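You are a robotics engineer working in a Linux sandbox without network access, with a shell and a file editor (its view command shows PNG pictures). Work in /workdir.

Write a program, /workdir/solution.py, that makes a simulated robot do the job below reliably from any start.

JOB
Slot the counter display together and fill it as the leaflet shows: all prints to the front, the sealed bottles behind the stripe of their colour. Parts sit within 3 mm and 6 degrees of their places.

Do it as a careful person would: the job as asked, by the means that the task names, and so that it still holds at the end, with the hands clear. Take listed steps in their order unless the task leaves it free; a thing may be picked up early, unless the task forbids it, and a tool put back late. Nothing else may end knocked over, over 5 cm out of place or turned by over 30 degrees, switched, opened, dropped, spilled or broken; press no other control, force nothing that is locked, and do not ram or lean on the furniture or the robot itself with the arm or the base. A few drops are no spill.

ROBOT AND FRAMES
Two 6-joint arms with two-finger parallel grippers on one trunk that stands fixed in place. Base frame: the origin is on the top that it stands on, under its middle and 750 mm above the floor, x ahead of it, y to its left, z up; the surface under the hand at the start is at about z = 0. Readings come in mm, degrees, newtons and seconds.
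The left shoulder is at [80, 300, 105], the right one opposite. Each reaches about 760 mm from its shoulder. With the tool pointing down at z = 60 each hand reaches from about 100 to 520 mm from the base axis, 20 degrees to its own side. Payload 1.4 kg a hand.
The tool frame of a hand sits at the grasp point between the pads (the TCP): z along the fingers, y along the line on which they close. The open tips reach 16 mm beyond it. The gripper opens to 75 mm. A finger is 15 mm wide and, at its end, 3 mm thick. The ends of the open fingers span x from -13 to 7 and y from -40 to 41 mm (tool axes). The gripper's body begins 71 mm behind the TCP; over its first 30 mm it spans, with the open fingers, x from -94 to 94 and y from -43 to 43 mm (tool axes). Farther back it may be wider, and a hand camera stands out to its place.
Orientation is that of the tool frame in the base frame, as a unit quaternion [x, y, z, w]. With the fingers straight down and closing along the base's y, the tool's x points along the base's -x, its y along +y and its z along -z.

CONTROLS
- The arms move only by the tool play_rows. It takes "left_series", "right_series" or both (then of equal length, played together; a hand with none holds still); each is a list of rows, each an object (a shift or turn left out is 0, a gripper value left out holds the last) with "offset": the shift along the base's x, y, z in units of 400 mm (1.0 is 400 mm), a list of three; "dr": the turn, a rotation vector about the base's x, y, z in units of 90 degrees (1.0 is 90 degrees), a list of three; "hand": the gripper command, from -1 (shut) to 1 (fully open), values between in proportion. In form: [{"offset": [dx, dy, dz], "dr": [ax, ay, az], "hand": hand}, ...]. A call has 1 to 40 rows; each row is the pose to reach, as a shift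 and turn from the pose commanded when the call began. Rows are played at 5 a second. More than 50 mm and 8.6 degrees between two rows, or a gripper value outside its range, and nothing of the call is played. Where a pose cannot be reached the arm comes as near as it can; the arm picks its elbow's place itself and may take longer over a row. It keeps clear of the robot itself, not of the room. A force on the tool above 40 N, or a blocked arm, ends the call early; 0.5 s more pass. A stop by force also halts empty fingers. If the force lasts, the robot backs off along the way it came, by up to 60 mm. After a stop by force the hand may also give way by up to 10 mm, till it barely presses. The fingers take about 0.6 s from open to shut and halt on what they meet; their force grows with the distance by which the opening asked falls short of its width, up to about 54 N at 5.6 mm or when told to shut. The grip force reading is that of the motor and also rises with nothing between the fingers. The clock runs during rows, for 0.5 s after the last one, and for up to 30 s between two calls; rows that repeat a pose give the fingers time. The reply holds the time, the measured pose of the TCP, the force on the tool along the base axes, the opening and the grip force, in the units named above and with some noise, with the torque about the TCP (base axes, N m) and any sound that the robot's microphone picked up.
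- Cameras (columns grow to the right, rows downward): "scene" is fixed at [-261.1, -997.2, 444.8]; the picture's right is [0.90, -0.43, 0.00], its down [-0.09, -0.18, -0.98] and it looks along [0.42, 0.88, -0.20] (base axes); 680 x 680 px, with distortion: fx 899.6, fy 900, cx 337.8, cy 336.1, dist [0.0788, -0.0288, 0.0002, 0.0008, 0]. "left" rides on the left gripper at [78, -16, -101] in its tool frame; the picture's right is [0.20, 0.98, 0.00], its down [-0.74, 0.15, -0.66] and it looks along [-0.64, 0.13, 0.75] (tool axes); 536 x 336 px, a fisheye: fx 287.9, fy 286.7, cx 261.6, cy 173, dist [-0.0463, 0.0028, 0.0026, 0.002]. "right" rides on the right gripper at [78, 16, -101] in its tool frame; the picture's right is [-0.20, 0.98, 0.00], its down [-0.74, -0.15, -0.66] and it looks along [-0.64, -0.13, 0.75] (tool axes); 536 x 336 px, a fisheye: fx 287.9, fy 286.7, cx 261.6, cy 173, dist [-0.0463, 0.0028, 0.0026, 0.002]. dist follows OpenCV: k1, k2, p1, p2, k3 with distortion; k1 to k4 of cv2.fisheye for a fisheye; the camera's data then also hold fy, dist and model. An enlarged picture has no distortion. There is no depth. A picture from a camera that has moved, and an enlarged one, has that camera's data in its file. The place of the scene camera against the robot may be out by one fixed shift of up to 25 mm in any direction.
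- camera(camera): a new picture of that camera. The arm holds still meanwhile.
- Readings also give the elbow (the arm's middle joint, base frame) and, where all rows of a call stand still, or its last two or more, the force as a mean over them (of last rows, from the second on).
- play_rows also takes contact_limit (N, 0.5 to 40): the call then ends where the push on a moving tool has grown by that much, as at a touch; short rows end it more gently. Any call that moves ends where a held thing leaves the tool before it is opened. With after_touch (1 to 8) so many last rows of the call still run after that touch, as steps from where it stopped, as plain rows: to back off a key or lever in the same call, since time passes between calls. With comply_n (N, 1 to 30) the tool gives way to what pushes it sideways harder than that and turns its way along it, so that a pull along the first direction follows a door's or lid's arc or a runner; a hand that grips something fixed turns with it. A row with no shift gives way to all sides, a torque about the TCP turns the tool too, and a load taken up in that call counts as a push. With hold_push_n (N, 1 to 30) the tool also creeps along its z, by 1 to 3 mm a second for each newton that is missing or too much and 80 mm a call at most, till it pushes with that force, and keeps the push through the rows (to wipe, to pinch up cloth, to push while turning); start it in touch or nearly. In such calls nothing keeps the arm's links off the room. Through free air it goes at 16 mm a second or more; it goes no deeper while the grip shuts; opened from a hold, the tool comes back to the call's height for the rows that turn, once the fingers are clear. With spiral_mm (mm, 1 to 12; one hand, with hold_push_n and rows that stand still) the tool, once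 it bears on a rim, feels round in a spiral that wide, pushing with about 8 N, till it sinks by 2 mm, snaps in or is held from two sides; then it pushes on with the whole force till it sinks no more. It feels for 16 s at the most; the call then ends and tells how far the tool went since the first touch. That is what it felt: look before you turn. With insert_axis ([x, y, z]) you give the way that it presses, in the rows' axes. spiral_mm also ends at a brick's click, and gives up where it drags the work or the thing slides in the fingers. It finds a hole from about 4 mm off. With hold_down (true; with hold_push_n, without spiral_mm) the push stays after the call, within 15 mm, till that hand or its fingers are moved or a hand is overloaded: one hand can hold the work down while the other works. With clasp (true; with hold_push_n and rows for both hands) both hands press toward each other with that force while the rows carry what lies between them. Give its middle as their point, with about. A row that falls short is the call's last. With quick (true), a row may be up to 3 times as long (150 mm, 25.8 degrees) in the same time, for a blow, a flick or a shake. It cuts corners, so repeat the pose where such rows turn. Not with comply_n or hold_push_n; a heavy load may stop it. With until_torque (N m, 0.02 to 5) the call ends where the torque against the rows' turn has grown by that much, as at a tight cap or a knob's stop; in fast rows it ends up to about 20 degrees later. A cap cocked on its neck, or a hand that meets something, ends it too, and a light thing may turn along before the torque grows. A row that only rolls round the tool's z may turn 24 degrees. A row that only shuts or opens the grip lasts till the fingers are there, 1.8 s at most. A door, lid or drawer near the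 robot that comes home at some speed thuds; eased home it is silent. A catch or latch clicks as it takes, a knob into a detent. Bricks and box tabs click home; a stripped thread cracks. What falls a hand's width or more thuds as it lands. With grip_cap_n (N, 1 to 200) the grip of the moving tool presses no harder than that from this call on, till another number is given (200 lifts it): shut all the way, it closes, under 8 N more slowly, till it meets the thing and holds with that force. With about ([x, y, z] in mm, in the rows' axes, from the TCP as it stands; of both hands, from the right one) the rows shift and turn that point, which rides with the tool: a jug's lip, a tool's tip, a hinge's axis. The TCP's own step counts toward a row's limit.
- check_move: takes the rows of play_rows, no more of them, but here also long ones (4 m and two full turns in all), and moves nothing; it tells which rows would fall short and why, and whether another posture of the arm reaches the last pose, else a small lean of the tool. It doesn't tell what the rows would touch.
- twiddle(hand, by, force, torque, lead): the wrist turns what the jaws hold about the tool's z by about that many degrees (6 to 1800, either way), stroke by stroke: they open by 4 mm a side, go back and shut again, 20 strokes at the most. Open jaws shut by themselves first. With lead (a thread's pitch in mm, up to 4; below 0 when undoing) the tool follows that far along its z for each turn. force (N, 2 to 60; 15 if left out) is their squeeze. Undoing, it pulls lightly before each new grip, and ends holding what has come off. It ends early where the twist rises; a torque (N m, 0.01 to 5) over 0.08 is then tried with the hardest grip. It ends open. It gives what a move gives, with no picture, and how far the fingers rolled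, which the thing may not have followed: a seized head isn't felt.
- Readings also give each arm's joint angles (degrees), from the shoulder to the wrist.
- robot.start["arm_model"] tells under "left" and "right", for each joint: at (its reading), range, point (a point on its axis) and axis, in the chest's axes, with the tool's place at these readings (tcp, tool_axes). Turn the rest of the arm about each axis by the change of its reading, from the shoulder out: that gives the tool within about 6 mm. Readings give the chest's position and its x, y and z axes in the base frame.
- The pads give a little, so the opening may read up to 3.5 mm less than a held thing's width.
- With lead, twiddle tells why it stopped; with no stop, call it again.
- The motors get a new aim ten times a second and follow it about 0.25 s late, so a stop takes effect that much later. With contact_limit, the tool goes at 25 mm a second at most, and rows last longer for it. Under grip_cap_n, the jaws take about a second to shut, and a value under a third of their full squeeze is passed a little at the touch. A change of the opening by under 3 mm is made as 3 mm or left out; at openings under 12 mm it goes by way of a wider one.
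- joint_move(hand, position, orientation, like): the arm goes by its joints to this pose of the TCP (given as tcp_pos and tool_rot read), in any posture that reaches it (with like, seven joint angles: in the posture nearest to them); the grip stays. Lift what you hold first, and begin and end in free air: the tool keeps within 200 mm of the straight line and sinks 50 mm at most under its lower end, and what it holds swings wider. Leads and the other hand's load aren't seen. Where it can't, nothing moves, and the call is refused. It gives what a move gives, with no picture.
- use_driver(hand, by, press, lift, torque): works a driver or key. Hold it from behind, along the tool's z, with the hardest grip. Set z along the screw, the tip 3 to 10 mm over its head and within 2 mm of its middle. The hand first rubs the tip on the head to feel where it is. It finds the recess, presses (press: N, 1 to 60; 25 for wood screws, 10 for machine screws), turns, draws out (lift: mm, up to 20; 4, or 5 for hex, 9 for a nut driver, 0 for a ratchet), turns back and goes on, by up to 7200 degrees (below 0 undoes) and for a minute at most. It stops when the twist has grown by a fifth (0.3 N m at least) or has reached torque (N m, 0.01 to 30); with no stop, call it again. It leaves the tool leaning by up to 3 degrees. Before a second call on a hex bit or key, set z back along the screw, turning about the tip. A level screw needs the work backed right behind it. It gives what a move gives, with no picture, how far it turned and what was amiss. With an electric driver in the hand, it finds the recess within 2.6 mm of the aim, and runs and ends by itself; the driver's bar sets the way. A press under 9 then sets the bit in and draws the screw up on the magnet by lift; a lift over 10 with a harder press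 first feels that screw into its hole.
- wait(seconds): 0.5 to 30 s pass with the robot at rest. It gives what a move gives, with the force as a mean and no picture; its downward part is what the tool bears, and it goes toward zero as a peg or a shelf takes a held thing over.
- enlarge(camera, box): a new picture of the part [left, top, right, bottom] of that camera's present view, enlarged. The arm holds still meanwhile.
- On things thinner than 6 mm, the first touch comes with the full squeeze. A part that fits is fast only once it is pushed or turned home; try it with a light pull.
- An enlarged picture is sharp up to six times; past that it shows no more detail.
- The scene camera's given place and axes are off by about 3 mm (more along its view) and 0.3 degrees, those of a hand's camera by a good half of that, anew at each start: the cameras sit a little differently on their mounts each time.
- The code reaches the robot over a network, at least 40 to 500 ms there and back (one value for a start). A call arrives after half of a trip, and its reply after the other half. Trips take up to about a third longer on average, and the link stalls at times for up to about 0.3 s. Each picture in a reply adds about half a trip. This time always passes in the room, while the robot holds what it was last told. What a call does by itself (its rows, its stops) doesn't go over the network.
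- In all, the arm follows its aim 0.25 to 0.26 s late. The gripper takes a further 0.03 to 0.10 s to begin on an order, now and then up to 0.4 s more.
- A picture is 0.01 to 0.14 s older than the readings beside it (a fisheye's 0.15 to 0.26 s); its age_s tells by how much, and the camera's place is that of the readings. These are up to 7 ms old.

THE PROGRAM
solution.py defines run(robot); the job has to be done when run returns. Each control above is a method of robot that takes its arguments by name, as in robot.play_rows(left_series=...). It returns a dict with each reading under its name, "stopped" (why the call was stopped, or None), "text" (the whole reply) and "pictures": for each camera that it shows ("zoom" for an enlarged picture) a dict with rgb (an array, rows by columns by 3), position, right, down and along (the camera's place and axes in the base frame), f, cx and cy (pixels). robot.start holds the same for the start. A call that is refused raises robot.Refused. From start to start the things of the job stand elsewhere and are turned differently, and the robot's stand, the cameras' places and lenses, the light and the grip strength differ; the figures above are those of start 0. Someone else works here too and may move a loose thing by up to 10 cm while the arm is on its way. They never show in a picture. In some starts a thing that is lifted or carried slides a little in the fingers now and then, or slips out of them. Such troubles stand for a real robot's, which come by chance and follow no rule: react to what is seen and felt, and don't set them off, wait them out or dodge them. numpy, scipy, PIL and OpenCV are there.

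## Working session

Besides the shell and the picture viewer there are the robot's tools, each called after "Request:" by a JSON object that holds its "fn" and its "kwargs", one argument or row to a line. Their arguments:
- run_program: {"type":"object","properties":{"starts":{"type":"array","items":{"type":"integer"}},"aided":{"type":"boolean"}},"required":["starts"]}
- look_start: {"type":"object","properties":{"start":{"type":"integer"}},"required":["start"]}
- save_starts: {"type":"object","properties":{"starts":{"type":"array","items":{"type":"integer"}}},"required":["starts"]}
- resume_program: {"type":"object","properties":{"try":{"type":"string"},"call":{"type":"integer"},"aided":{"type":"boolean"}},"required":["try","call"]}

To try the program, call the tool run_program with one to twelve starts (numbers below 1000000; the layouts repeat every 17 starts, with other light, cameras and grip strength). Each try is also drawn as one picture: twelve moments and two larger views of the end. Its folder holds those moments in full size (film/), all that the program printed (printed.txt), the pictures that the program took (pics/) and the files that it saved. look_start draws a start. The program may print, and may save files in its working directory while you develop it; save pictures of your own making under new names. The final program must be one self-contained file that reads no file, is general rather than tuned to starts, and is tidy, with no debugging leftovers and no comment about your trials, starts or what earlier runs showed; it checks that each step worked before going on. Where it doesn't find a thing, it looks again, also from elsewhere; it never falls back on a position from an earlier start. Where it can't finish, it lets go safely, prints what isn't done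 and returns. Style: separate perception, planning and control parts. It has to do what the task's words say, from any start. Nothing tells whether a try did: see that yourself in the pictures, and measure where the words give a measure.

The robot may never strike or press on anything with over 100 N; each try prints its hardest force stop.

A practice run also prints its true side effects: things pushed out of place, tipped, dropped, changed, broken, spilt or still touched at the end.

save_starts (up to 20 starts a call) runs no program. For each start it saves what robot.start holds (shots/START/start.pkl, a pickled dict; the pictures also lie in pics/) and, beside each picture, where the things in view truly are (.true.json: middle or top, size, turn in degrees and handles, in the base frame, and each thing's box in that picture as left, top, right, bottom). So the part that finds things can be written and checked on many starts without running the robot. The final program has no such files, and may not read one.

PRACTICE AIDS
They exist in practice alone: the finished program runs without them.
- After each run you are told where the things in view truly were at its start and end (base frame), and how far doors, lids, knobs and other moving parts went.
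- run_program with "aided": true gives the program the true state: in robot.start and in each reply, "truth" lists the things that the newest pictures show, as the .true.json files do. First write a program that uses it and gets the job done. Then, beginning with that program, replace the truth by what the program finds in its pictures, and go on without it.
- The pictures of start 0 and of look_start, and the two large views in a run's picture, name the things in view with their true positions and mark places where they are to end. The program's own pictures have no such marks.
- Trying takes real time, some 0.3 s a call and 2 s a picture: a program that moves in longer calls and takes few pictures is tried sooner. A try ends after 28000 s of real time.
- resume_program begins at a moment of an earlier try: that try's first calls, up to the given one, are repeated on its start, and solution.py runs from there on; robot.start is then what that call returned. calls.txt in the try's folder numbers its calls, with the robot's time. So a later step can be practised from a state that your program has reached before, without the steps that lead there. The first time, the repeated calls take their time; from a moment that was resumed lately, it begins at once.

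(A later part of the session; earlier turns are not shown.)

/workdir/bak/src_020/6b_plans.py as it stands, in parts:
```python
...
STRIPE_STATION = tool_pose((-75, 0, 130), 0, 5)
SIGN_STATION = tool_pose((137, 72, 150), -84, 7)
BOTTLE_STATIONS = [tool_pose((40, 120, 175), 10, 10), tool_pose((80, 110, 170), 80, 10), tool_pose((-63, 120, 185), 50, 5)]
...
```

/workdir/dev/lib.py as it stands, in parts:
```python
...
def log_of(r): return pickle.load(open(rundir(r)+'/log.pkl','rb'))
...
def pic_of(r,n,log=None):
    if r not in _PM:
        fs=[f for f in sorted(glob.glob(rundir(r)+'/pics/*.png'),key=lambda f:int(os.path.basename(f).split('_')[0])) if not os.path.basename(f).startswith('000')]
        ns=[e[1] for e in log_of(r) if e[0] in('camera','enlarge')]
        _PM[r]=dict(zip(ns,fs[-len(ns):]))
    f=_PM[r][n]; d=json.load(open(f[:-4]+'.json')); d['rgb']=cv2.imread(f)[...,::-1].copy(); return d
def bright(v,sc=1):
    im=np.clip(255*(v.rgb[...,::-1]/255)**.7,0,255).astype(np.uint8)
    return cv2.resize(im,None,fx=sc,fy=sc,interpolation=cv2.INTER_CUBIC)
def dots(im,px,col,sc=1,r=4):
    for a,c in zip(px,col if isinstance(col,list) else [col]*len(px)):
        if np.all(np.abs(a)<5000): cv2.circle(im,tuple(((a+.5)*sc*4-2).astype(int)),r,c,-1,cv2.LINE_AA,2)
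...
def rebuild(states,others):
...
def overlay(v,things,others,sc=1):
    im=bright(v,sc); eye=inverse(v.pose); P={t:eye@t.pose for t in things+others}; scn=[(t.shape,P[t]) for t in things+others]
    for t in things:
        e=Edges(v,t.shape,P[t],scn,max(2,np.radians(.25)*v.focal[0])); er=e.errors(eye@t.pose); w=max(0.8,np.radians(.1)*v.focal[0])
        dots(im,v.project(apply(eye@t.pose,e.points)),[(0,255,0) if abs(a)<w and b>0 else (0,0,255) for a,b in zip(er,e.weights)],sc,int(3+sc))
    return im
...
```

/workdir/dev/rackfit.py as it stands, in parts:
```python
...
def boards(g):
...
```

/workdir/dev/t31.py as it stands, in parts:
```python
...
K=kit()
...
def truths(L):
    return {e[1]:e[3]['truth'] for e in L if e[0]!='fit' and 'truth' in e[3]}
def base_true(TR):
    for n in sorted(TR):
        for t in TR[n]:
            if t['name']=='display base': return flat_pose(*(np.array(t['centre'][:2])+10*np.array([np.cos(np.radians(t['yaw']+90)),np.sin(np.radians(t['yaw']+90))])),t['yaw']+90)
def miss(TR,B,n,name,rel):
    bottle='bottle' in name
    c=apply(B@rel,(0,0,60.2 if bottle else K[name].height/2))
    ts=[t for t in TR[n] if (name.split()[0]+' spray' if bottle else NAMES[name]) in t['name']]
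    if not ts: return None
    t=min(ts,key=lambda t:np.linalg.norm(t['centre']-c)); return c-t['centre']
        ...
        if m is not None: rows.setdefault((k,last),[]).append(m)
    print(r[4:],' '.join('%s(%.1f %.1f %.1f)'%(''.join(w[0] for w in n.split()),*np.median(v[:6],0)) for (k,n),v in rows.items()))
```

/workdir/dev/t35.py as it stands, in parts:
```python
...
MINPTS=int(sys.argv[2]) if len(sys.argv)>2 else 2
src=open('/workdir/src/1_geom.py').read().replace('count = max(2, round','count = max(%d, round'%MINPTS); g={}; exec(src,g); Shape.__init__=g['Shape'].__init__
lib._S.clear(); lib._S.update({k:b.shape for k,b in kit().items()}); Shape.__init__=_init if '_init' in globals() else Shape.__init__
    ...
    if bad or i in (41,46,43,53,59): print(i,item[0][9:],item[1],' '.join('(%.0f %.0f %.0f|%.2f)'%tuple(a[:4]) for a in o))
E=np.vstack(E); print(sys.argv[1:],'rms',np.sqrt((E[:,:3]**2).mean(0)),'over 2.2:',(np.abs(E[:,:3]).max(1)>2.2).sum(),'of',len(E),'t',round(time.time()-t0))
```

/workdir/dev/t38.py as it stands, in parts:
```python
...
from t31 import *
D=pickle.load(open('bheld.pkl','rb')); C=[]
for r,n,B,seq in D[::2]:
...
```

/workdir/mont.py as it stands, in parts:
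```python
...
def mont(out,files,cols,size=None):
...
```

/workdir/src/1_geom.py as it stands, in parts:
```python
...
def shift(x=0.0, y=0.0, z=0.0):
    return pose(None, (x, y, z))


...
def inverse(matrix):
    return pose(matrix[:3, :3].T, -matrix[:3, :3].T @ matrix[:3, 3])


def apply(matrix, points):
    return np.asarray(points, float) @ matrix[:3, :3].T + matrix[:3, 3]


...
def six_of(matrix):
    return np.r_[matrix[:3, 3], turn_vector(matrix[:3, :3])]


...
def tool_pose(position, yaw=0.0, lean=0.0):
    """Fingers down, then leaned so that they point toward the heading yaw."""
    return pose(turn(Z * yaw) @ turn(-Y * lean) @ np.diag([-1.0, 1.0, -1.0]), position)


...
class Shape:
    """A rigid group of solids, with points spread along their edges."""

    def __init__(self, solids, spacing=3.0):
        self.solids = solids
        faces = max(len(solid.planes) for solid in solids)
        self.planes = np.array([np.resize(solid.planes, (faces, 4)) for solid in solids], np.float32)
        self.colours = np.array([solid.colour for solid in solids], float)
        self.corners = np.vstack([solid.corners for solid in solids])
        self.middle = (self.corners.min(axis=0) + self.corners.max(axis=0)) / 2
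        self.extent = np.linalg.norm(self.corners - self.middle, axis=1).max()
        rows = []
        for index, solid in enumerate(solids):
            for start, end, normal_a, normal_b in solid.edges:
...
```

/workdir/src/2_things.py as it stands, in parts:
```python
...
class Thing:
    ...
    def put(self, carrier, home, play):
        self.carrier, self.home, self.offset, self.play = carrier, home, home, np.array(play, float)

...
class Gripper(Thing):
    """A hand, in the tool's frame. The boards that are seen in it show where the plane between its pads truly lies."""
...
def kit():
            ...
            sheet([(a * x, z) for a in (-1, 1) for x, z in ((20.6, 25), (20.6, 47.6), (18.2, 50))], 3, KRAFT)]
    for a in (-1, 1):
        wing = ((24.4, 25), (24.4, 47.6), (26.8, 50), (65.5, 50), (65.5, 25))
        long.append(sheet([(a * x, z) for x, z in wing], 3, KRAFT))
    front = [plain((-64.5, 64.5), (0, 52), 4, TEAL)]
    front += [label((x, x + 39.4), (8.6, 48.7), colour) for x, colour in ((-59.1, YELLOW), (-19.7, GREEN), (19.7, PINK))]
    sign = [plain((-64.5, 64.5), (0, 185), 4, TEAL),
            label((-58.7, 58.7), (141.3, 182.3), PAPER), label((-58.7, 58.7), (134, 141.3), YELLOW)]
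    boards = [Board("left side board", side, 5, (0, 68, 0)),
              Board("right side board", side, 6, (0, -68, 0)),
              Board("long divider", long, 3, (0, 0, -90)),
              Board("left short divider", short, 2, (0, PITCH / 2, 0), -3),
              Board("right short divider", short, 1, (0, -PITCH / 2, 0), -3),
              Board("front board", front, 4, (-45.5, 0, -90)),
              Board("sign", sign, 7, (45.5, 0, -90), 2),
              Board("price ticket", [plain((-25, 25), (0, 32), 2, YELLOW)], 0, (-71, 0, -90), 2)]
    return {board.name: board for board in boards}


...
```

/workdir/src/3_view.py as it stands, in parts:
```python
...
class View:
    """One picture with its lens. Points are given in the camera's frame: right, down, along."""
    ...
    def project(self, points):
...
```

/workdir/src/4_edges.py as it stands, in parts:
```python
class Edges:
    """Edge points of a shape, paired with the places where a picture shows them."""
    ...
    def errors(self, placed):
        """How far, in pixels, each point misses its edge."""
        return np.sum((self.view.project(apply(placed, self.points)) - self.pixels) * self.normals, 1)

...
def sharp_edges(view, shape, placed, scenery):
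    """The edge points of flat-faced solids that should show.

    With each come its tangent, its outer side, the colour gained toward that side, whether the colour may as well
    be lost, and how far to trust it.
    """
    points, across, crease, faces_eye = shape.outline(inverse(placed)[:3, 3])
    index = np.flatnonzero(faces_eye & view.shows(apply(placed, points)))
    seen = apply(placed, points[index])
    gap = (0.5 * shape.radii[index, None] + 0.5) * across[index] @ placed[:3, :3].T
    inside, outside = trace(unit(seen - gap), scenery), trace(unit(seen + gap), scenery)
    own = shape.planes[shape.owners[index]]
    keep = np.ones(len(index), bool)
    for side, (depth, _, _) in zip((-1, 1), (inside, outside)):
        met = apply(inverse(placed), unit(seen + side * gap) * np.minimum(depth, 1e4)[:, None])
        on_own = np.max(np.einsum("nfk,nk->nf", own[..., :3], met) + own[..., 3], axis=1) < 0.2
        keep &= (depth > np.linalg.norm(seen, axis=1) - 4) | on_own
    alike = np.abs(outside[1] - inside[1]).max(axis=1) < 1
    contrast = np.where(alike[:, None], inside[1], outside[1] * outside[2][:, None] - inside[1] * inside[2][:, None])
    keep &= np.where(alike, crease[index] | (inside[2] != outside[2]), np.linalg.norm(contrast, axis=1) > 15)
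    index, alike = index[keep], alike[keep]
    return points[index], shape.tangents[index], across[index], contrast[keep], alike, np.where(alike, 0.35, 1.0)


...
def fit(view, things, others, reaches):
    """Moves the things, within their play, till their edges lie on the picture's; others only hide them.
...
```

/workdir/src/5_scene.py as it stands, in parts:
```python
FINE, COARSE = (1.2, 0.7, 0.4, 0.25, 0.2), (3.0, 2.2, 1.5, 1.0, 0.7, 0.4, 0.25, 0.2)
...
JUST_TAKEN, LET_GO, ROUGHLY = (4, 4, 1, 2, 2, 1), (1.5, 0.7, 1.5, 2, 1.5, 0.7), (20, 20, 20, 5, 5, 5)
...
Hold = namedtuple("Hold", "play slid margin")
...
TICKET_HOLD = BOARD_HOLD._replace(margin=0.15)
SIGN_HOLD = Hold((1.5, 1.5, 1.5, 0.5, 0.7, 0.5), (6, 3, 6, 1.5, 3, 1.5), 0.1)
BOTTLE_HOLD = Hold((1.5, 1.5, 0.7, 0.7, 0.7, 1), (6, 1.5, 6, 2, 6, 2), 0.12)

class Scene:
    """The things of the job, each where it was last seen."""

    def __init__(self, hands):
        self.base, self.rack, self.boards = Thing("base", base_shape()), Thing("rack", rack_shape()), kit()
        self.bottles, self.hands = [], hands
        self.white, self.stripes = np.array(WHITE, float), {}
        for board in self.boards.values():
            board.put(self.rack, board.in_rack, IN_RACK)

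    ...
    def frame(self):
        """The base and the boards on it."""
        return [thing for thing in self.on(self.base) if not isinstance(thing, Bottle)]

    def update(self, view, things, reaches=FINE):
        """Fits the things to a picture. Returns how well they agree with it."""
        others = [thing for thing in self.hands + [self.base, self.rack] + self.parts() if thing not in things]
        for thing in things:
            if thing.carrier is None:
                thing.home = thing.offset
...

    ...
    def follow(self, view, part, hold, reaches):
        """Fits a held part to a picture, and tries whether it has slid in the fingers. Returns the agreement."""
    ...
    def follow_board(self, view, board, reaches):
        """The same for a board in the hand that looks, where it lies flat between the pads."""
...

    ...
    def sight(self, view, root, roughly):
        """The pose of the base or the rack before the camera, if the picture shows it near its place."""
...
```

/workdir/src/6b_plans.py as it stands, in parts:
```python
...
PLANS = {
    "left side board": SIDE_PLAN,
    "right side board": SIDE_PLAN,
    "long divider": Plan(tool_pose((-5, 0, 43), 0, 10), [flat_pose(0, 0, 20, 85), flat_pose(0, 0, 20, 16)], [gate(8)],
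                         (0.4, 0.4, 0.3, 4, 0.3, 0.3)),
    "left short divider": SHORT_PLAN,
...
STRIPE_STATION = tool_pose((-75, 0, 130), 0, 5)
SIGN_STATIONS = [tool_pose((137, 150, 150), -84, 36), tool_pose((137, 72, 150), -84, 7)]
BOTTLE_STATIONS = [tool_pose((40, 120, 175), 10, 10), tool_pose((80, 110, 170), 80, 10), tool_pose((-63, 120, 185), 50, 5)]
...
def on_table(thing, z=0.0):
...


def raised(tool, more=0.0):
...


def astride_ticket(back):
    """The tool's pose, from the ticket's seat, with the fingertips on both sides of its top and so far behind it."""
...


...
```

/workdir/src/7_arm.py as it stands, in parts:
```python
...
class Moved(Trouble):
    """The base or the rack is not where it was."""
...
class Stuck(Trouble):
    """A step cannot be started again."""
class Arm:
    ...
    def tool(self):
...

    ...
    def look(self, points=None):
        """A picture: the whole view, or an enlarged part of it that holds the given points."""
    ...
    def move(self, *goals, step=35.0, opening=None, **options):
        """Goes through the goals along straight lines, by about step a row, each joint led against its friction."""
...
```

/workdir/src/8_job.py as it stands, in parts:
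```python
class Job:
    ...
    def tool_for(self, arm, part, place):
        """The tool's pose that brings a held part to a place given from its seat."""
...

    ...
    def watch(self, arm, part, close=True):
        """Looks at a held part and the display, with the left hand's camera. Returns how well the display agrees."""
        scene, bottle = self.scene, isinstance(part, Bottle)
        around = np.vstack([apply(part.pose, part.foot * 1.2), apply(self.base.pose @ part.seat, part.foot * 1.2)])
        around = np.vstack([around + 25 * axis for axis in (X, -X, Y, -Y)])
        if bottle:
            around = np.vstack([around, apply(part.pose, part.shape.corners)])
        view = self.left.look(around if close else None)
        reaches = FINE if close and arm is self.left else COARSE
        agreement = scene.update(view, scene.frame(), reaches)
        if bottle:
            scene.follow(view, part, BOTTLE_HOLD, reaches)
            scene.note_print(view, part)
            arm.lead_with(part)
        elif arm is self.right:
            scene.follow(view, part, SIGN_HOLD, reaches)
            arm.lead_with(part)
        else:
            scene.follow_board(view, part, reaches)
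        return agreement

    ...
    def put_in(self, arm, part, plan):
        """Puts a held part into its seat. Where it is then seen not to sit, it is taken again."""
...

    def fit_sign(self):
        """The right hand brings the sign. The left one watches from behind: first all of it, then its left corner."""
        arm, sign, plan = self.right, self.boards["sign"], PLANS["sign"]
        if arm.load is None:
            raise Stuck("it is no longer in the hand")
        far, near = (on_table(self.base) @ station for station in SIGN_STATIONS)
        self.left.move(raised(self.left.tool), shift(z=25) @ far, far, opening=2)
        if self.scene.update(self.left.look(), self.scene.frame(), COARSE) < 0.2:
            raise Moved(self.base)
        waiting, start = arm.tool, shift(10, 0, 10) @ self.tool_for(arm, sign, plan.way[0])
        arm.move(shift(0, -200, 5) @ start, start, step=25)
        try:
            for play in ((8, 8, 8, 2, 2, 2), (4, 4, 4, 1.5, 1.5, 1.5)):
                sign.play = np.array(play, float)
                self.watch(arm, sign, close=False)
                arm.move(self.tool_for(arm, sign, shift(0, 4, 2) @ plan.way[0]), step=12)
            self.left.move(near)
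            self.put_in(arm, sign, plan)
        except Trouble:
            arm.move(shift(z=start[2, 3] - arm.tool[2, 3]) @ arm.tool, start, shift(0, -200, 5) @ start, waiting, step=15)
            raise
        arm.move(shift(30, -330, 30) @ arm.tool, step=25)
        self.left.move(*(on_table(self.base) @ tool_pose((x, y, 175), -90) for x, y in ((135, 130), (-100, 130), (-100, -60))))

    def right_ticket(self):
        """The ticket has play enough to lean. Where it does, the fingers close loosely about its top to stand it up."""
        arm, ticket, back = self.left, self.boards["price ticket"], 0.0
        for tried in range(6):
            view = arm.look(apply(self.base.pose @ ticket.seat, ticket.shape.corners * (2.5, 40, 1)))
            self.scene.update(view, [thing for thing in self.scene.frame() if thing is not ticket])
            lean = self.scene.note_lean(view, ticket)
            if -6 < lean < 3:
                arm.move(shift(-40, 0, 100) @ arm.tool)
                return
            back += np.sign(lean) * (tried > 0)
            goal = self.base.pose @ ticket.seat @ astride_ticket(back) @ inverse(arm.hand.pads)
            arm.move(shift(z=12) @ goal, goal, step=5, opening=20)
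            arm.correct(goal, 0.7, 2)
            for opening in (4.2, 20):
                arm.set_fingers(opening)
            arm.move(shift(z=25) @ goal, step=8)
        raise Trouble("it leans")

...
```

```bash
cd /workdir/dev && cat > t41.py <<'E'
# estimate of the held part against truth, look by look
from t31 import *
r=sys.argv[1]; a,b=int(sys.argv[2]),int(sys.argv[3]); L=log_of(r); TR=truths(L); B=base_true(TR); rows={}
for e in L:
    if e[0]!='fit' or not a<=e[1]<=b: continue
    s=e[2]['before'][0]
    if s['carrier']=='gripper': rows.setdefault(e[1],[]).append(e)
for n,es in rows.items():
    base=[o for o in es[0][2]['others'] if o['name']=='base'][0]['pose']; name=es[0][2]['before'][0]['name']
    f=lambda s:miss(TR,B,n,name,inverse(base)@s['pose'])
    if f(es[0][2]['before'][0]) is None: continue
    t=min(TR[n],key=lambda t:np.linalg.norm(t['centre']-es[0][2]['before'][0]['pose'][:3,3]-(0,0,90 if name=='sign' else 20)))
    print(n,name[:6],'before',f(es[0][2]['before'][0]).round(1),*['%s %.2f'%(f(e[2]['after'][0]).round(1),e[3]) for e in es[:2]],'best',*['%s %.2f'%(f(e[2]['after'][0]).round(1),e[3]) for e in [max(es,key=lambda e:e[3])] if len(es)>2],t['yaw'],t['tilt'])
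E
python3 t41.py 022_start2 423 500; grep "^  move" ../runs/022_start2/trace.txt | head -12 | cut -c1-200; python3 - <<'E'
from lib import *
r='022_start2'; L=log_of(r); ims=[]
for n,sc in ((426,1.5),(428,1.5),(484,1),(487,1),(491,1)):
    e=[e for e in L if e[0]=='fit' and e[1]==n][1]; v=View(pic_of(r,n)); v.pose=e[2]['camera']; T,O=rebuild(e[2]['after'],e[2]['others'])
    ims.append(overlay(v,T+[o for o in O if o.name=='base'],[o for o in O if o.name!='base'],sc))
mont('/workdir/v/a.png',ims[:2],2,804); mont('/workdir/v/b.png',ims[2:],3,560)
E
```

```text
426 sign before [1.3 1.3 4.5] [0.5 2.8 4.1] 0.71 [0.6 3.5 3.9] 0.72 best -91.0 4
428 sign before [0.8 3.9 5.2] [-1.4  5.6  3.9] 0.57 [-1.1  8.2  3.2] 0.55 best -90.0 4
431 sign before [-2.5  5.6  3. ] [-1.2  5.2  3.1] 0.22 [-0.7  5.1  3.5] 0.23 best [-1.  -1.3  1.5] 0.77 -92.0 4
435 sign before [-0.7 -0.8  1.4] [-0.2  0.1  1.6] 0.73 [0.  0.5 1.6] 0.72 best -90.0 2
439 sign before [-1.1 -0.  -0.2] [-0.3 -0.1  0.5] 0.69 [1.  2.  1.4] 0.64 best -90.0 1
442 sign before [ 0.3 -0.9  1.2] [-0.3  0.   0.8] 0.70 [-0.3  0.   0.7] 0.70 best -90.0 6
446 sign before [-1.5  0.5  1.2] [-0.5  0.1  1.1] 0.68 [-0.5  0.1  0.7] 0.69 best -90.0 7
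450 sign before [0.7 0.3 1.6] [-0.2  0.5  1.7] 0.69 [-0.1  0.6  1.5] 0.69 best -90.0 7
452 sign before [-0.2  0.   2.3] [-0.2 -0.1  1.8] 0.72 [-0.3 -0.6  0.4] 0.72 best -90.0 7
456 sign before [-0.4 -0.2  2.2] [-0.   0.2  1.9] 0.72 [0.1 0.3 1.5] 0.70 best -90.0 7
460 sign before [-0.8  0.2  0.4] [-0.7 -0.3  0.7] 0.72 [-0.7 -0.3  0.3] 0.72 best -90.0 6
462 sign before [0.3 0.4 2.1] [-0.1  0.3  1.7] 0.70 [-0.2  0.1  1. ] 0.70 best -90.0 1
464 sign before [-1.1  0.4 -0.3] [-0.6 -0.3  0.3] 0.80 [-0.6 -0.3  0.2] 0.80 best -90.0 0
482 price  before [-0.1 -0.8 -0.5] [-0.1 -1.  -0.5] 0.79 [-0.  -1.1 -0.8] 0.81 best -90.0 6
484 price  before [-0.  -0.3 -0.9] [ 0.1 -0.1 -0.9] 0.29 [ 0.   0.7 -4. ] 0.54 best -90.0 5
487 price  before [ 1.   0.3 -3.4] [ 0.9  0.1 -3.4] 0.15 [ 0.9 -1.  -0.7] 0.47 best -90.0 5
489 price  before [ 0.2 -0.9 -0.9] [ 0.2 -0.7 -0.8] 0.75 [ 0.1 -0.3 -0.1] 0.81 best -90.0 5
491 price  before [ 0.3 -0.4 -0.3] [ 0.3 -0.5 -0.3] 0.31 [ 0.3 -0.5 -0.3] 0.31 best -90.0 6
493 price  before [ 0.2 -0.5 -0. ] [ 0.2 -0.4 -0.1] 0.30 [ 0.2 -0.5 -0.1] 0.31 best -90.0 5
  move 423 l [430. 441. 150.] miss [-1.7  0.3  0.1  6.2 -9.5  6.8] dq [-0.  -0.1  0.   0.3  0.3  0. ] sag [ 0.1 -0.  -0.5  0.1  0.1  0.3]
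  move 425 r [361. 250. 237.] miss [-0.9 -0.7 -8.3 -0.9  1.4 -0.4] dq [0.  0.  1.1 0.  0.2 0.8] sag [ 0.1  0.1 -0.1 -0.2  0.2  0.4]
  move 427 r [359. 248. 223.] miss [  2.3  -0.5 -14.1  -1.7   1.3  -0.5] dq [-0.1  1.1 -0.2  1.1  0.4  0.2] sag [ 0.1  0.1 -0.1 -0.2  0.2  0.4]
  move 429 r [358. 245. 226.] miss [  0.4  -0.3 -12.5  -1.5   1.6  -0.1] dq [-0.1  1.1 -0.3  1.2 -0.   0.4] sag [ 0.1  0.1 -0.1 -0.2  0.2  0.4]
  move 430 l [432. 363. 150.] miss [ 0.2  0.4  0.5  0.2 -1.5  0.2] dq [-0.1 -0.2  0.2 -0.3 -0.   0.1] sag [ 0.1 -0.  -0.5  0.1  0.1  0.3]
  move 432 r [355. 251. 235.] miss [-0.4 -1.2 -3.7 -0.8  0.6 -0.5] dq [ 0.1 -0.   0.2  0.7  0.6  0.2] sag [ 0.1  0.1 -0.1 -0.2  0.2  0.4]
  move 433 r [354. 252. 239.] miss [-1.7  0.4  1.1 -0.   0.2 -0. ] dq [ 0.1 -0.  -0.2  0.3  0.   0.2] sag [ 0.1  0.1 -0.2 -0.7 -0.2  0.3]
  move 434 r [355. 252. 229.] miss [-0.5 -0.2 -9.3 -0.7  0.6 -0.1] dq [ 0.  -0.   1.5 -0.7  0.   0.1] sag [-0.   0.1 -0.  -0.8 -0.2  0.2]
  move 436 r [353. 250. 226.] miss [ -1.3   0.1 -12.2  -1.2   0.9  -0.1] dq [ 0.1  0.3  1.2 -0.1  0.   0. ] sag [-0.   0.1 -0.  -0.8 -0.2  0.2]
  move 437 r [353. 249. 233.] miss [-1.  -1.  -4.8 -0.7  0.6 -0.1] dq [ 0.  -0.   0.5  0.3  0.   0.1] sag [-0.1 -0.1 -0.5 -0.8 -0.2  0.1]
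  move 438 r [354. 251. 236.] miss [-0.7  1.  -1.7  0.   0.  -0. ] dq [ 0.1  0.1  0.3 -0.4  0.   0.1] sag [-0.1 -0.1 -0.8 -1.  -0.2  0.1]
  move 440 r [346. 264. 239.] miss [-0.2 -1.7  3.8  0.8 -0.5 -0.2] dq [-0.  -0.9  1.1 -0.8  0.2 -0. ] sag [-0.1 -0.1 -0.8 -1.  -0.2  0.1]
```

View /workdir/v/a.png

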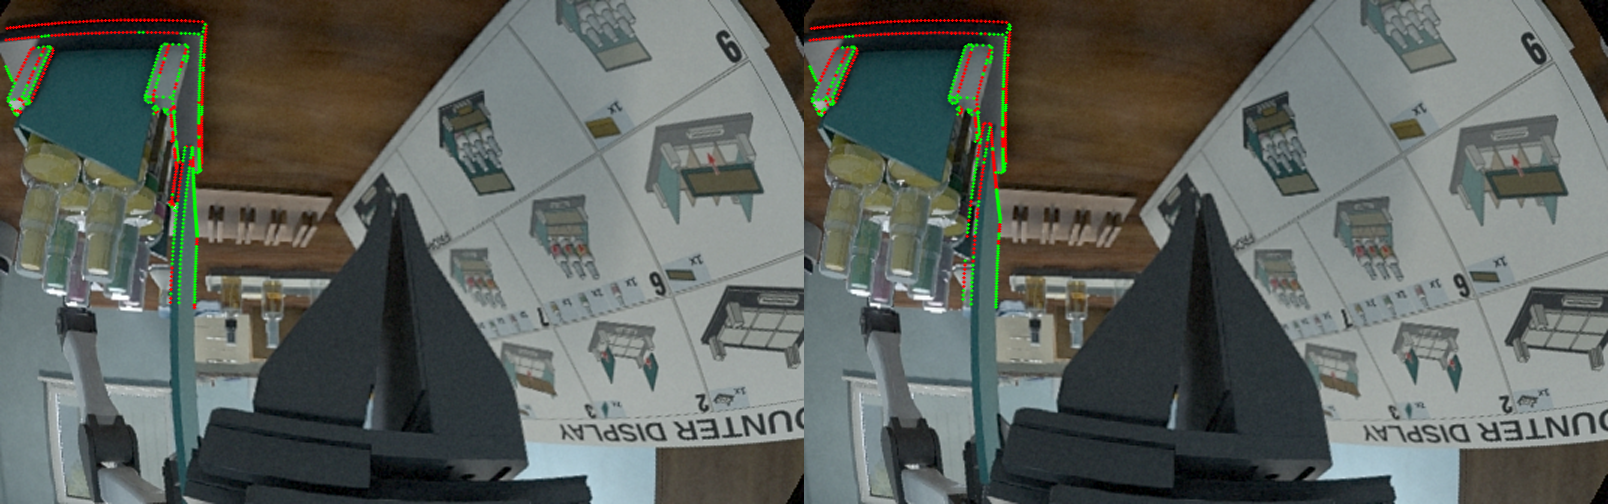

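View /workdir/v/b.png

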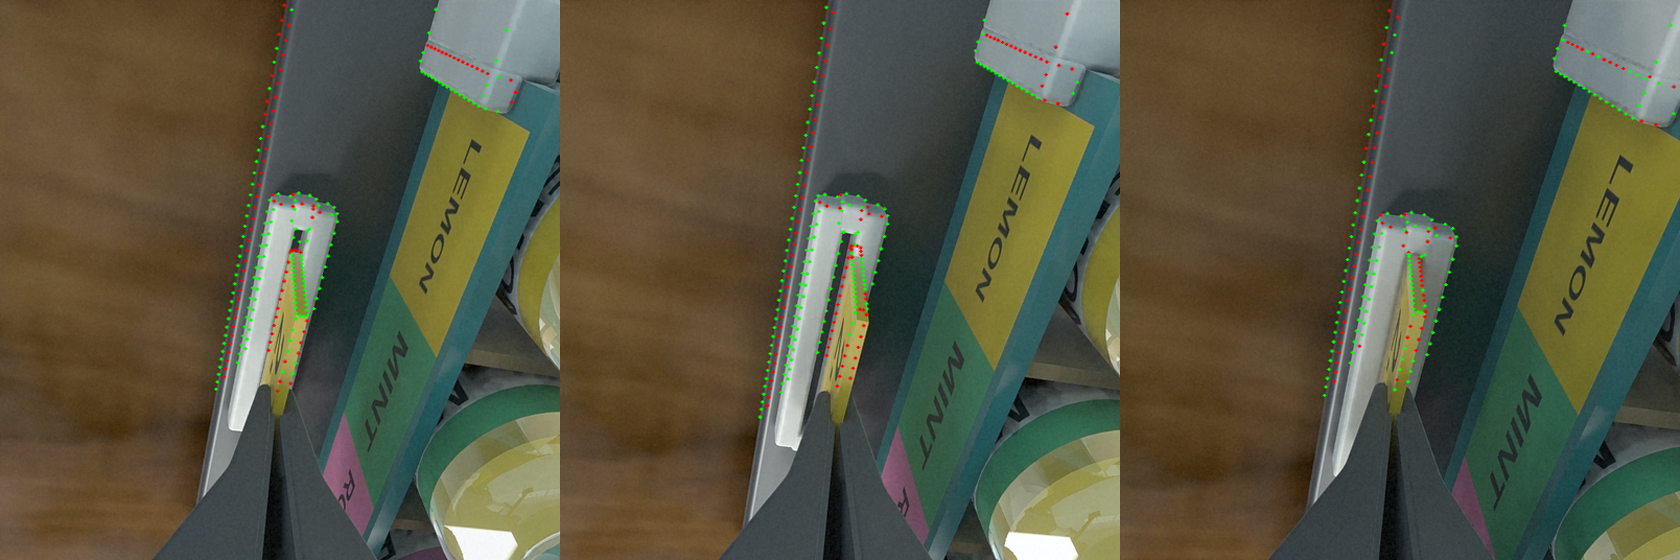

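```bash
cd /workdir/dev && python3 - <<'E'
from lib import *
r='022_start2'; L=log_of(r); ims=[]
for n in (484,489,491):
    e=[e for e in L if e[0]=='fit' and e[1]==n][1]; v=View(pic_of(r,n)); v.pose=e[2]['camera']; T,O=rebuild(e[2]['after'],e[2]['others'])
    eye=inverse(v.pose); scn=[(t.shape,eye@t.pose) for t in T+O]; t=T[0]
    E=Edges(v,t.shape,eye@t.pose,scn,max(2,np.radians(.5)*v.focal[0])); er=E.errors(eye@t.pose)
    print(n,v.focal,v.rgb.shape)
    keys={}
    for p,a,w,tr in zip(E.points,er,E.weights,E.trust):
        k=('x%+.0f'%p[0] if abs(abs(p[0])-25)<1e-3 else 'x','y%+.0f'%p[1] if abs(abs(p[1])-1)<1e-3 else 'y','z%.0f'%p[2] if min(abs(p[2]),abs(p[2]-32))<1e-3 else 'z'); keys.setdefault(k,[]).append((a,w,tr))
    for k,a in keys.items(): a=np.array(a); print('  ',k,len(a),'err',a[:,0].round(1),'w',a[:,1].mean().round(2),'trust',a[:,2].mean().round(2))
    c=v.project(apply(eye@t.pose,(-10,0,16))).astype(int); sc=3; im=bright(v,sc); dots(im,v.project(apply(eye@t.pose,E.points)),(0,0,255),sc,4)
    ims.append(im[max(c[1]-120,0)*sc:(c[1]+120)*sc,(c[0]-70)*sc:(c[0]+70)*sc])
mont('/workdir/v/a.png',ims,3,420)
E
```

```text
484 [618.8 618.8] (536, 536, 3)
   ('x', 'y-1', 'z0') 12 err [-2.1 -2.5 -2.6 -2.8 -2.4 -2.6 -2.4 -2.5 -2.6 -2.4 -2.5 -2.5] w 0.99 trust 0.99
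   ('x-25', 'y', 'z0') 2 err [1.8 4.7] w 0.65 trust 1.0
   ('x-25', 'y-1', 'z') 15 err [-1.1 -4.6 -0.3 -0.1 -0.2 -0.4 -0.2 -0.2 -0.4 -0.2 -0.2 -0.4 -0.1 -0.3 -0.1] w 0.28 trust 0.28
   ('x-25', 'y+1', 'z') 15 err [-2.2 -0.9 -0.3 -0.  -0.   0.   0.  -0.  -0.  -0.   0.2 -0.  -0.1 -0.   0.5] w 0.62 trust 0.64
   ('x', 'y-1', 'z32') 8 err [-0.3 -0.5 -5.9 -4.9 -4.6 -5.  -2.5 -4. ] w 0.4 trust 0.41
   ('x-25', 'y', 'z32') 2 err [-0.3 -0.2] w 0.35 trust 0.35
   ('x', 'y+1', 'z32') 7 err [ 2.   1.8  2.1  2.  -0.1 -2.7 -2.5] w 0.72 trust 0.97
489 [632.2 632.2] (536, 536, 3)
   ('x', 'y-1', 'z0') 11 err [-0.1 -0.1 -0.1 -0.1 -0.1 -0.1 -0.1 -0.2 -0.2 -0.2 -0.3] w 0.99 trust 0.99
   ('x-25', 'y', 'z0') 2 err [-1.4 -0.7] w 0.11 trust 1.0
   ('x-25', 'y-1', 'z') 15 err [-0.8 -1.6 -2.7 -4.1 -5.5  0.4  0.5  0.4  0.1  0.3  0.  -0.2 -0.1 -0.4 -0.2] w 0.28 trust 0.28
   ('x-25', 'y+1', 'z') 15 err [ 0.8  5.6 -0.4 -1.3 -1.  -0.6 -0.6 -0.1 -0.1 -0.9 -0.8  0.2  1.6  1.5 -0.1] w 0.4 trust 0.64
   ('x', 'y-1', 'z32') 8 err [-4.1 -2.6 -6.  -5.2 -4.8 -5.2 -2.6 -0.3] w 0.41 trust 0.42
   ('x-25', 'y', 'z32') 2 err [0.1 0.2] w 0.35 trust 0.35
   ('x', 'y+1', 'z32') 7 err [-0.2 -0.1 -0.2 -0.1 -0.1 -0.1 -0. ] w 0.97 trust 0.97
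491 [637.1 637.1] (536, 536, 3)
   ('x-25', 'y-1', 'z') 13 err [-2.3 -5.1  0.9  0.5  0.1  0.3  0.1 -0.1 -0.2 -0.1 -0.4 -0.1 -0.4] w 0.21 trust 0.26
   ('x-25', 'y+1', 'z') 12 err [-4.7 -5.1 -3.2 -3.6 -4.3 -4.  -2.   1.1 -1.5  1.1 -0.2 -1.6] w 0.3 trust 0.65
   ('x', 'y-1', 'z32') 8 err [-3.9 -2.7 -6.1 -5.  -4.7 -5.1 -2.8 -0.1] w 0.4 trust 0.41
   ('x-25', 'y', 'z32') 2 err [ 0. -0.] w 0.35 trust 0.35
   ('x', 'y+1', 'z32') 7 err [ 2.1 -2.  -2.1  2.   0.  -0.1 -0.6] w 0.52 trust 0.97
```

View /workdir/v/a.png

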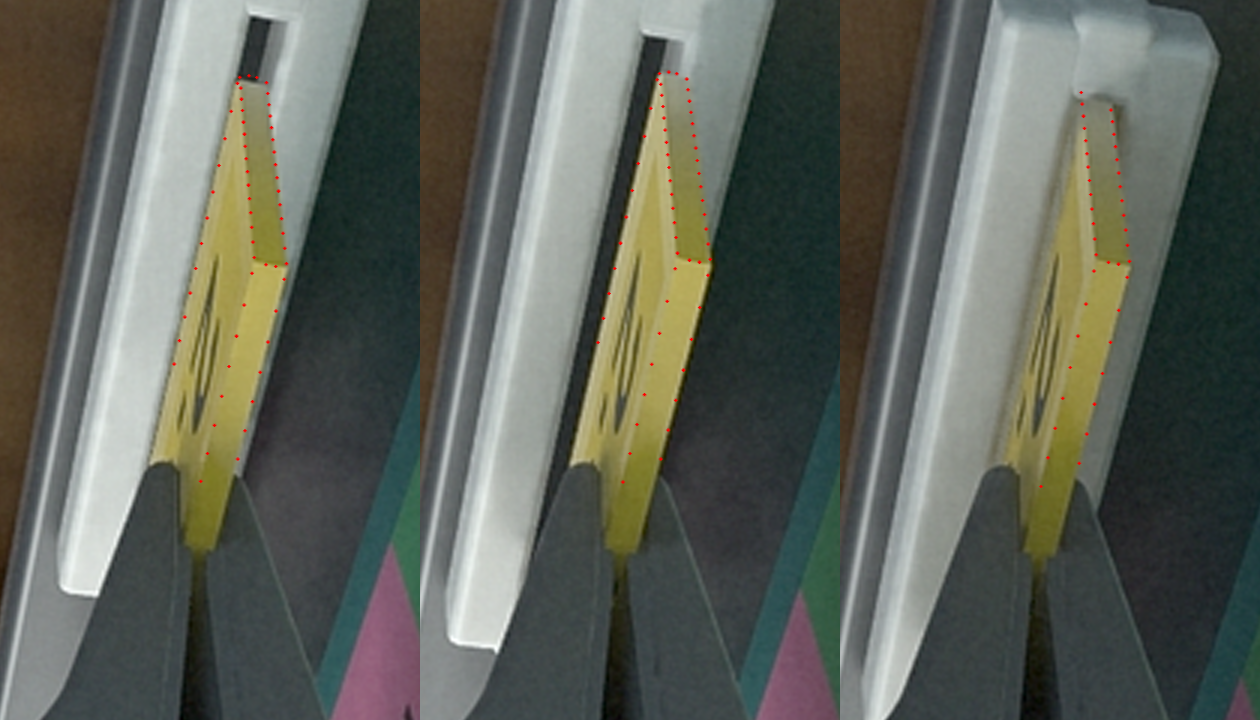

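```bash
cd /workdir && python3 - <<'E'
def sub(f,a,b):
    s=open(f).read(); assert s.count(a)==1,(f,a,s.count(a)); open(f,'w').write(s.replace(a,b))
sub('src/1_geom.py','''    """A rigid group of solids, with points spread along their edges."""

''','''    """A rigid group of solids, with points spread along their edges."""

    by_tint = False      # whether its outline is told by colour alone, whatever the brightness behind it

''')
sub('src/2_things.py','''    return {board.name: board for board in boards}''','''    boards[-1].shape.by_tint = True
    return {board.name: board for board in boards}''')
sub('src/4_edges.py','''    keep &= np.where(alike, crease''','''    contrast -= contrast.mean(axis=1, keepdims=True) * (shape.by_tint & ~alike[:, None])
    keep &= np.where(alike, crease''')
f='src/6b_plans.py'
sub(f,"SIGN_STATIONS = [tool_pose((137, 150, 150), -84, 36), tool_pose((137, 72, 150), -84, 7)]","SIGN_STATION = tool_pose((137, 72, 150), -84, 7)")
f='src/8_job.py'
s=open(f).read()
a=s.index('    def fit_sign'); b=s.index('    def right_ticket')
s=s[:a]+'''    def aim_sign(self):
        """Sees with the right hand's own camera how the sign stands against the display."""
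        arm, sign = self.right, self.boards["sign"]
        view = arm.look()
        self.scene.follow_board(view, sign, COARSE)
        seen = self.scene.sight(view, self.base, roughly=True)
        if seen is None:
            raise Moved(self.base)
        carry_along(sign, view.pose @ seen, self.base.pose)

    def fit_sign(self):
        """The right hand brings the sign, and the left one watches from behind the display."""
        arm, sign, plan = self.right, self.boards["sign"], PLANS["sign"]
        if arm.load is None:
            raise Stuck("it is no longer in the hand")
        station = on_table(self.base) @ SIGN_STATION
        self.left.move(raised(self.left.tool), shift(0, 40, 30) @ station, station, opening=2)
        if self.scene.update(self.left.look(), self.scene.frame(), COARSE) < 0.2:
            raise Moved(self.base)
        waiting, start = arm.tool, shift(10, 0, 12) @ self.tool_for(arm, sign, plan.way[0])
        arm.move(shift(0, -200, 5) @ start, start, step=25)
        try:
            self.aim_sign()
            self.put_in(arm, sign, plan)
        except Trouble:
            arm.move(shift(z=start[2, 3] - arm.tool[2, 3]) @ arm.tool, start, shift(0, -200, 5) @ start, waiting, step=15)
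            raise
        arm.move(shift(30, -330, 30) @ arm.tool, step=25)
        self.left.move(*(on_table(self.base) @ tool_pose((x, y, 175), -90) for x, y in ((135, 130), (-100, 130), (-100, -60))))

'''+s[b:]
open(f,'w').write(s)
sub(f,'''        agreement = scene.update(view, scene.frame(), reaches)
''','''        base_was = self.base.pose
        agreement = scene.update(view, scene.frame(), reaches)
''')
sub(f,'''            scene.follow(view, part, SIGN_HOLD, reaches)
''','''            carry_along(part, base_was, self.base.pose)
            scene.follow(view, part, SIGN_HOLD, reaches)
''')
sub(f,"back += np.sign(lean) * (tried > 0)","bias += 0.8 * np.sign(lean) * (tried > 0)")
sub(f,"arm, ticket, back = self.left","arm, ticket, bias = self.left")
sub(f,"astride_ticket(back)","astride_ticket(1.1 * np.sign(lean) + bias)")
sub(f,"if -6 < lean < 3:","if -6.6 < lean < 3:")
f='src/5_scene.py'
sub(f,'''class Scene:
''','''def carry_along(part, was, now):
    """Moves a part on its carrier so that it stands against the pose now as it did against the pose was."""
    part.offset = inverse(part.carrier.pose) @ now @ inverse(was) @ part.pose


class Scene:
''')
sub(f,"SIGN_HOLD = Hold((1.5, 1.5, 1.5, 0.5, 0.7, 0.5), (6, 3, 6, 1.5, 3, 1.5), 0.1)","SIGN_HOLD = Hold((1.5, 1.5, 1.5, 0.3, 0.5, 0.5), (6, 3, 6, 0.5, 2, 1), 0.1)")
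E
cat > dev/t42.py <<'E'
# held boards replayed with the present follow_board
from t31 import *
import time
D=pickle.load(open('held.pkl','rb')); HANDS={}; E=[]; t0=time.time()
which=sys.argv[1].split(','); only=sys.argv[2] if len(sys.argv)>2 else None
for i,(r,name,B,seq) in enumerate(D):
    if r[9:] not in which: continue
    if only and name!=only and name!='left side board': continue
    hand=HANDS.setdefault(r,Gripper()); out=[]; part=copy(K[name])
    for k,(e,tr) in enumerate(seq[:10]):
        v=View(pic_of(r,e[1])); v.pose=e[2]['camera']; T,O=rebuild(e[2]['after'],e[2]['others'])
        g=[o for o in O if o.name=='gripper'][0]; hand.offset,hand.shape=g.pose,g.shape
        if k==0: part.put(hand,inverse(g.pose)@e[2]['before'][-1]['pose'],JUST_TAKEN)
        sc=Scene.__new__(Scene); sc.parts=lambda:[]; others=O+T[:-1]
        sc.update=lambda view,things,reaches:fit(view,things,others,reaches)
        sc.follow_board(v,part,FINE if v.model is None else COARSE)
        out.append(miss({0:tr},B,0,name,inverse(T[0].pose)@part.pose))
    o=np.array(out)
    if only and name!=only: continue
    E.append(o[1:])
    if np.abs(o[1:]).max()>2.2 or only: print(i,r[9:],name,' '.join('(%.1f %.1f %.1f)'%tuple(a) for a in o),flush=True)
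E=np.vstack(E); print('rms',np.sqrt((E**2).mean(0)),'over 2.2:',(np.abs(E).max(1)>2.2).sum(),'of',len(E),'t',round(time.time()-t0),{r:six_of(h.pads)[[1,3,5]] for r,h in HANDS.items()})
E
cd dev; (OMP_NUM_THREADS=1 python3 t42.py 7,8,9,0 > /tmp/a.txt 2>&1 & OMP_NUM_THREADS=1 python3 t42.py 0,3,5,6,7,8,9,10,11 "price ticket" > /tmp/b.txt 2>&1; wait); cat /tmp/a.txt /tmp/b.txt; cd ..; ./build.sh None 021_start2 13
```

```text
1 0 right side board (0.6 0.1 -0.6) (0.5 -0.1 -0.7) (-0.9 1.2 0.1) (-1.1 0.7 0.0) (-4.0 -0.2 3.9) (-1.1 1.4 0.5) (-0.6 0.4 0.4) (-1.3 0.5 0.1) (-1.3 0.5 0.2) (-1.0 0.6 1.1)
59 9 right short divider (1.7 1.0 3.4) (1.3 0.3 3.5) (1.6 0.5 3.1) (1.1 0.2 3.1) (0.9 -0.2 3.3) (0.4 -0.3 1.6) (0.5 -0.3 1.0) (0.3 -0.5 0.8) (-0.1 0.4 0.8) (-0.1 -0.1 0.1)
rms [0.6  0.51 0.85] over 2.2: 5 of 204 t 39 {'021_start0': array([0.19, 0.27, 0.04]), '021_start7': array([ 0.11,  0.2 , -0.15]), '021_start8': array([ 0.6 ,  0.2 , -0.07]), '021_start9': array([ 0.03,  0.03, -0.14])}
6 0 price ticket (0.4 -0.5 -1.7) (-0.2 -0.5 -1.0) (0.7 -0.6 -0.6) (0.7 -0.1 -0.5) (0.6 0.5 -0.9) (-0.0 0.3 -0.7) (0.2 -0.4 -0.8)
19 3 price ticket (-0.4 -0.7 -1.2) (0.1 0.4 1.6) (-0.3 0.6 1.4) (-0.7 0.8 1.9) (-0.4 1.1 1.0) (-0.2 0.9 1.1) (-0.0 0.7 1.7) (-0.7 0.8 2.2) (-0.7 0.9 2.1)
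32 5 price ticket (0.2 -0.3 -1.4) (-0.2 -0.2 0.0) (0.5 0.4 -0.1) (-0.3 0.2 0.5) (-0.3 0.4 0.4)
39 6 price ticket (0.2 -1.0 -0.8) (0.1 -0.5 0.0) (0.5 -0.0 0.6) (0.5 -0.1 0.7) (0.6 -0.1 1.0) (0.6 -0.1 1.2) (0.5 0.8 1.3) (-0.4 0.1 0.7) (-0.1 0.3 0.4)
47 7 price ticket (0.1 0.2 -1.5) (0.3 0.1 -1.2) (0.0 0.2 -0.8) (-0.3 -0.2 -0.1) (-0.3 0.6 -0.1) (-0.2 0.5 0.0) (0.3 -0.2 -0.8) (-0.0 -0.1 0.0) (0.3 -0.1 -0.1)
54 8 price ticket (0.0 -0.4 -1.1) (-0.1 -0.6 -1.2) (0.4 0.1 -0.7) (0.4 0.3 -0.6) (-0.2 0.2 -0.2)
61 9 price ticket (0.3 -0.7 -1.2) (-0.3 0.3 -0.7) (-0.4 0.3 -0.7) (0.4 -0.2 -0.3) (-0.3 0.3 0.1) (-0.2 0.3 0.2)
68 10 price ticket (0.4 -2.4 -3.6) (1.2 -1.2 -3.5) (1.2 -1.2 -3.5) (0.7 -0.6 -2.3) (0.7 -0.7 -2.1) (0.6 -0.7 -2.1)
69 10 price ticket (1.2 -2.4 -4.1) (0.8 -1.9 -3.7) (1.3 -1.5 -3.7) (0.8 -1.3 -2.8) (0.8 -1.2 -2.8)
76 11 price ticket (-0.6 1.6 3.1) (-0.6 1.4 3.0) (-0.9 1.5 3.0) (-1.1 1.4 4.0) (-1.0 1.8 3.5) (-1.0 1.8 3.4)
rms [0.58 0.79 1.77] over 2.2: 12 of 57 t 17 {'021_start0': array([0.23, 0.28, 0.04]), '021_start3': array([ 0.35,  0.17, -0.06]), '021_start5': array([0.72, 0.31, 0.1 ]), '021_start6': array([ 0.09,  0.26, -0.08]), '021_start7': array([ 0.14,  0.24, -0.19]), '021_start8': array([ 0.6 ,  0.2 , -0.07]), '021_start9': array([ 0.05,  0.03, -0.13]), '021_start10': array([-0.01,  0.52, -0.02]), '021_start11': array([ 0.44, -0.04, -0.01])}runs/021_start2/ck13.pkl call 422
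```

Request:
{"fn": "resume_program", "kwargs": {
  "try": "021_start2",
  "call": 422,
  "aided": true
}}

```text
start 2: the program ran to its end; ended at 756 s after 23 calls; force stops 0; side effects: none; picture: runs/023_start2/film.png
truly, at the start (base frame, mm): price ticket middle [234.0, 90.0, 24.0], turned -90.0 degrees; short divider middle [266.0, 90.0, 33.0], turned -90.0 degrees; short divider middle [300.0, 90.0, 33.0], turned -90.0 degrees; long divider middle [335.0, 90.0, 33.0], turned -90.0 degrees; striped front board middle [369.0, 90.0, 34.0], turned -90.0 degrees; sloped side board middle [403.0, 90.0, 51.0], turned -90.0 degrees; sloped side board middle [437.0, 90.0, 51.0], turned -90.0 degrees; tall sign board middle [474.0, 90.0, 101.0], turned -90.0 degrees; sealed lemon spray middle [355.0, 531.0, 64.0], turned 8.0 degrees; sealed mint spray middle [225.0, 512.0, 64.0], turned 58.0 degrees; sealed rose spray middle [300.0, 457.0, 64.0], turned 108.0 degrees; sealed lemon spray middle [234.0, 447.0, 64.0], turned 158.0 degrees; sealed mint spray middle [459.0, 425.0, 60.0], turned 144.0 degrees; sealed rose spray middle [290.0, 522.0, 64.0], turned -102.0 degrees; dust cap middle [395.0, -198.0, 112.0], turned 40.0 degrees; black spray button middle [395.0, -198.0, 113.0], slid to -0.0 (shut 0.0, open 6.0)
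truly, at the end (base frame, mm): price ticket middle [235.0, 90.0, 24.0], turned -90.0 degrees; short divider middle [292.0, 268.0, 37.0], turned -1.0 degrees; short divider middle [292.0, 312.0, 37.0], turned 0.0 degrees; long divider middle [292.0, 290.0, 37.0], turned -90.0 degrees; striped front board middle [247.0, 290.0, 38.0], turned -90.0 degrees; sloped side board middle [293.0, 358.0, 55.0], turned 0.0 degrees; sloped side board middle [293.0, 222.0, 55.0], turned 0.0 degrees; tall sign board middle [474.0, 91.0, 101.0], turned -90.0 degrees; sealed lemon spray middle [314.0, 333.0, 80.0], turned -1.0 degrees; sealed mint spray middle [314.0, 288.0, 80.0], turned -1.0 degrees; sealed rose spray middle [269.0, 245.0, 80.0], turned 5.0 degrees; sealed lemon spray middle [270.0, 335.0, 80.0], turned 179.0 degrees; sealed mint spray middle [269.0, 290.0, 80.0], turned 180.0 degrees; sealed rose spray middle [313.0, 244.0, 80.0], turned -179.0 degrees; black spray button middle [395.0, -198.0, 113.0], slid to -0.0 (shut 0.0, open 6.0); white spray button middle [472.0, -227.0, 113.0], slid to -0.0 (shut 0.0, open 6.0)
truly, parts that move: black spray button slides from 0 (shut) to 6 (open) mm: -0 at the start, -0 to -0 on the way, -0 at the end; white spray button slides from 0 (shut) to 6 (open) mm: -0 at the start, -0 to -0 on the way, -0 at the end
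Could not fit the sign: the base is not found.
Not done: fit the sign; fit the price ticket; stand the price ticket upright
```

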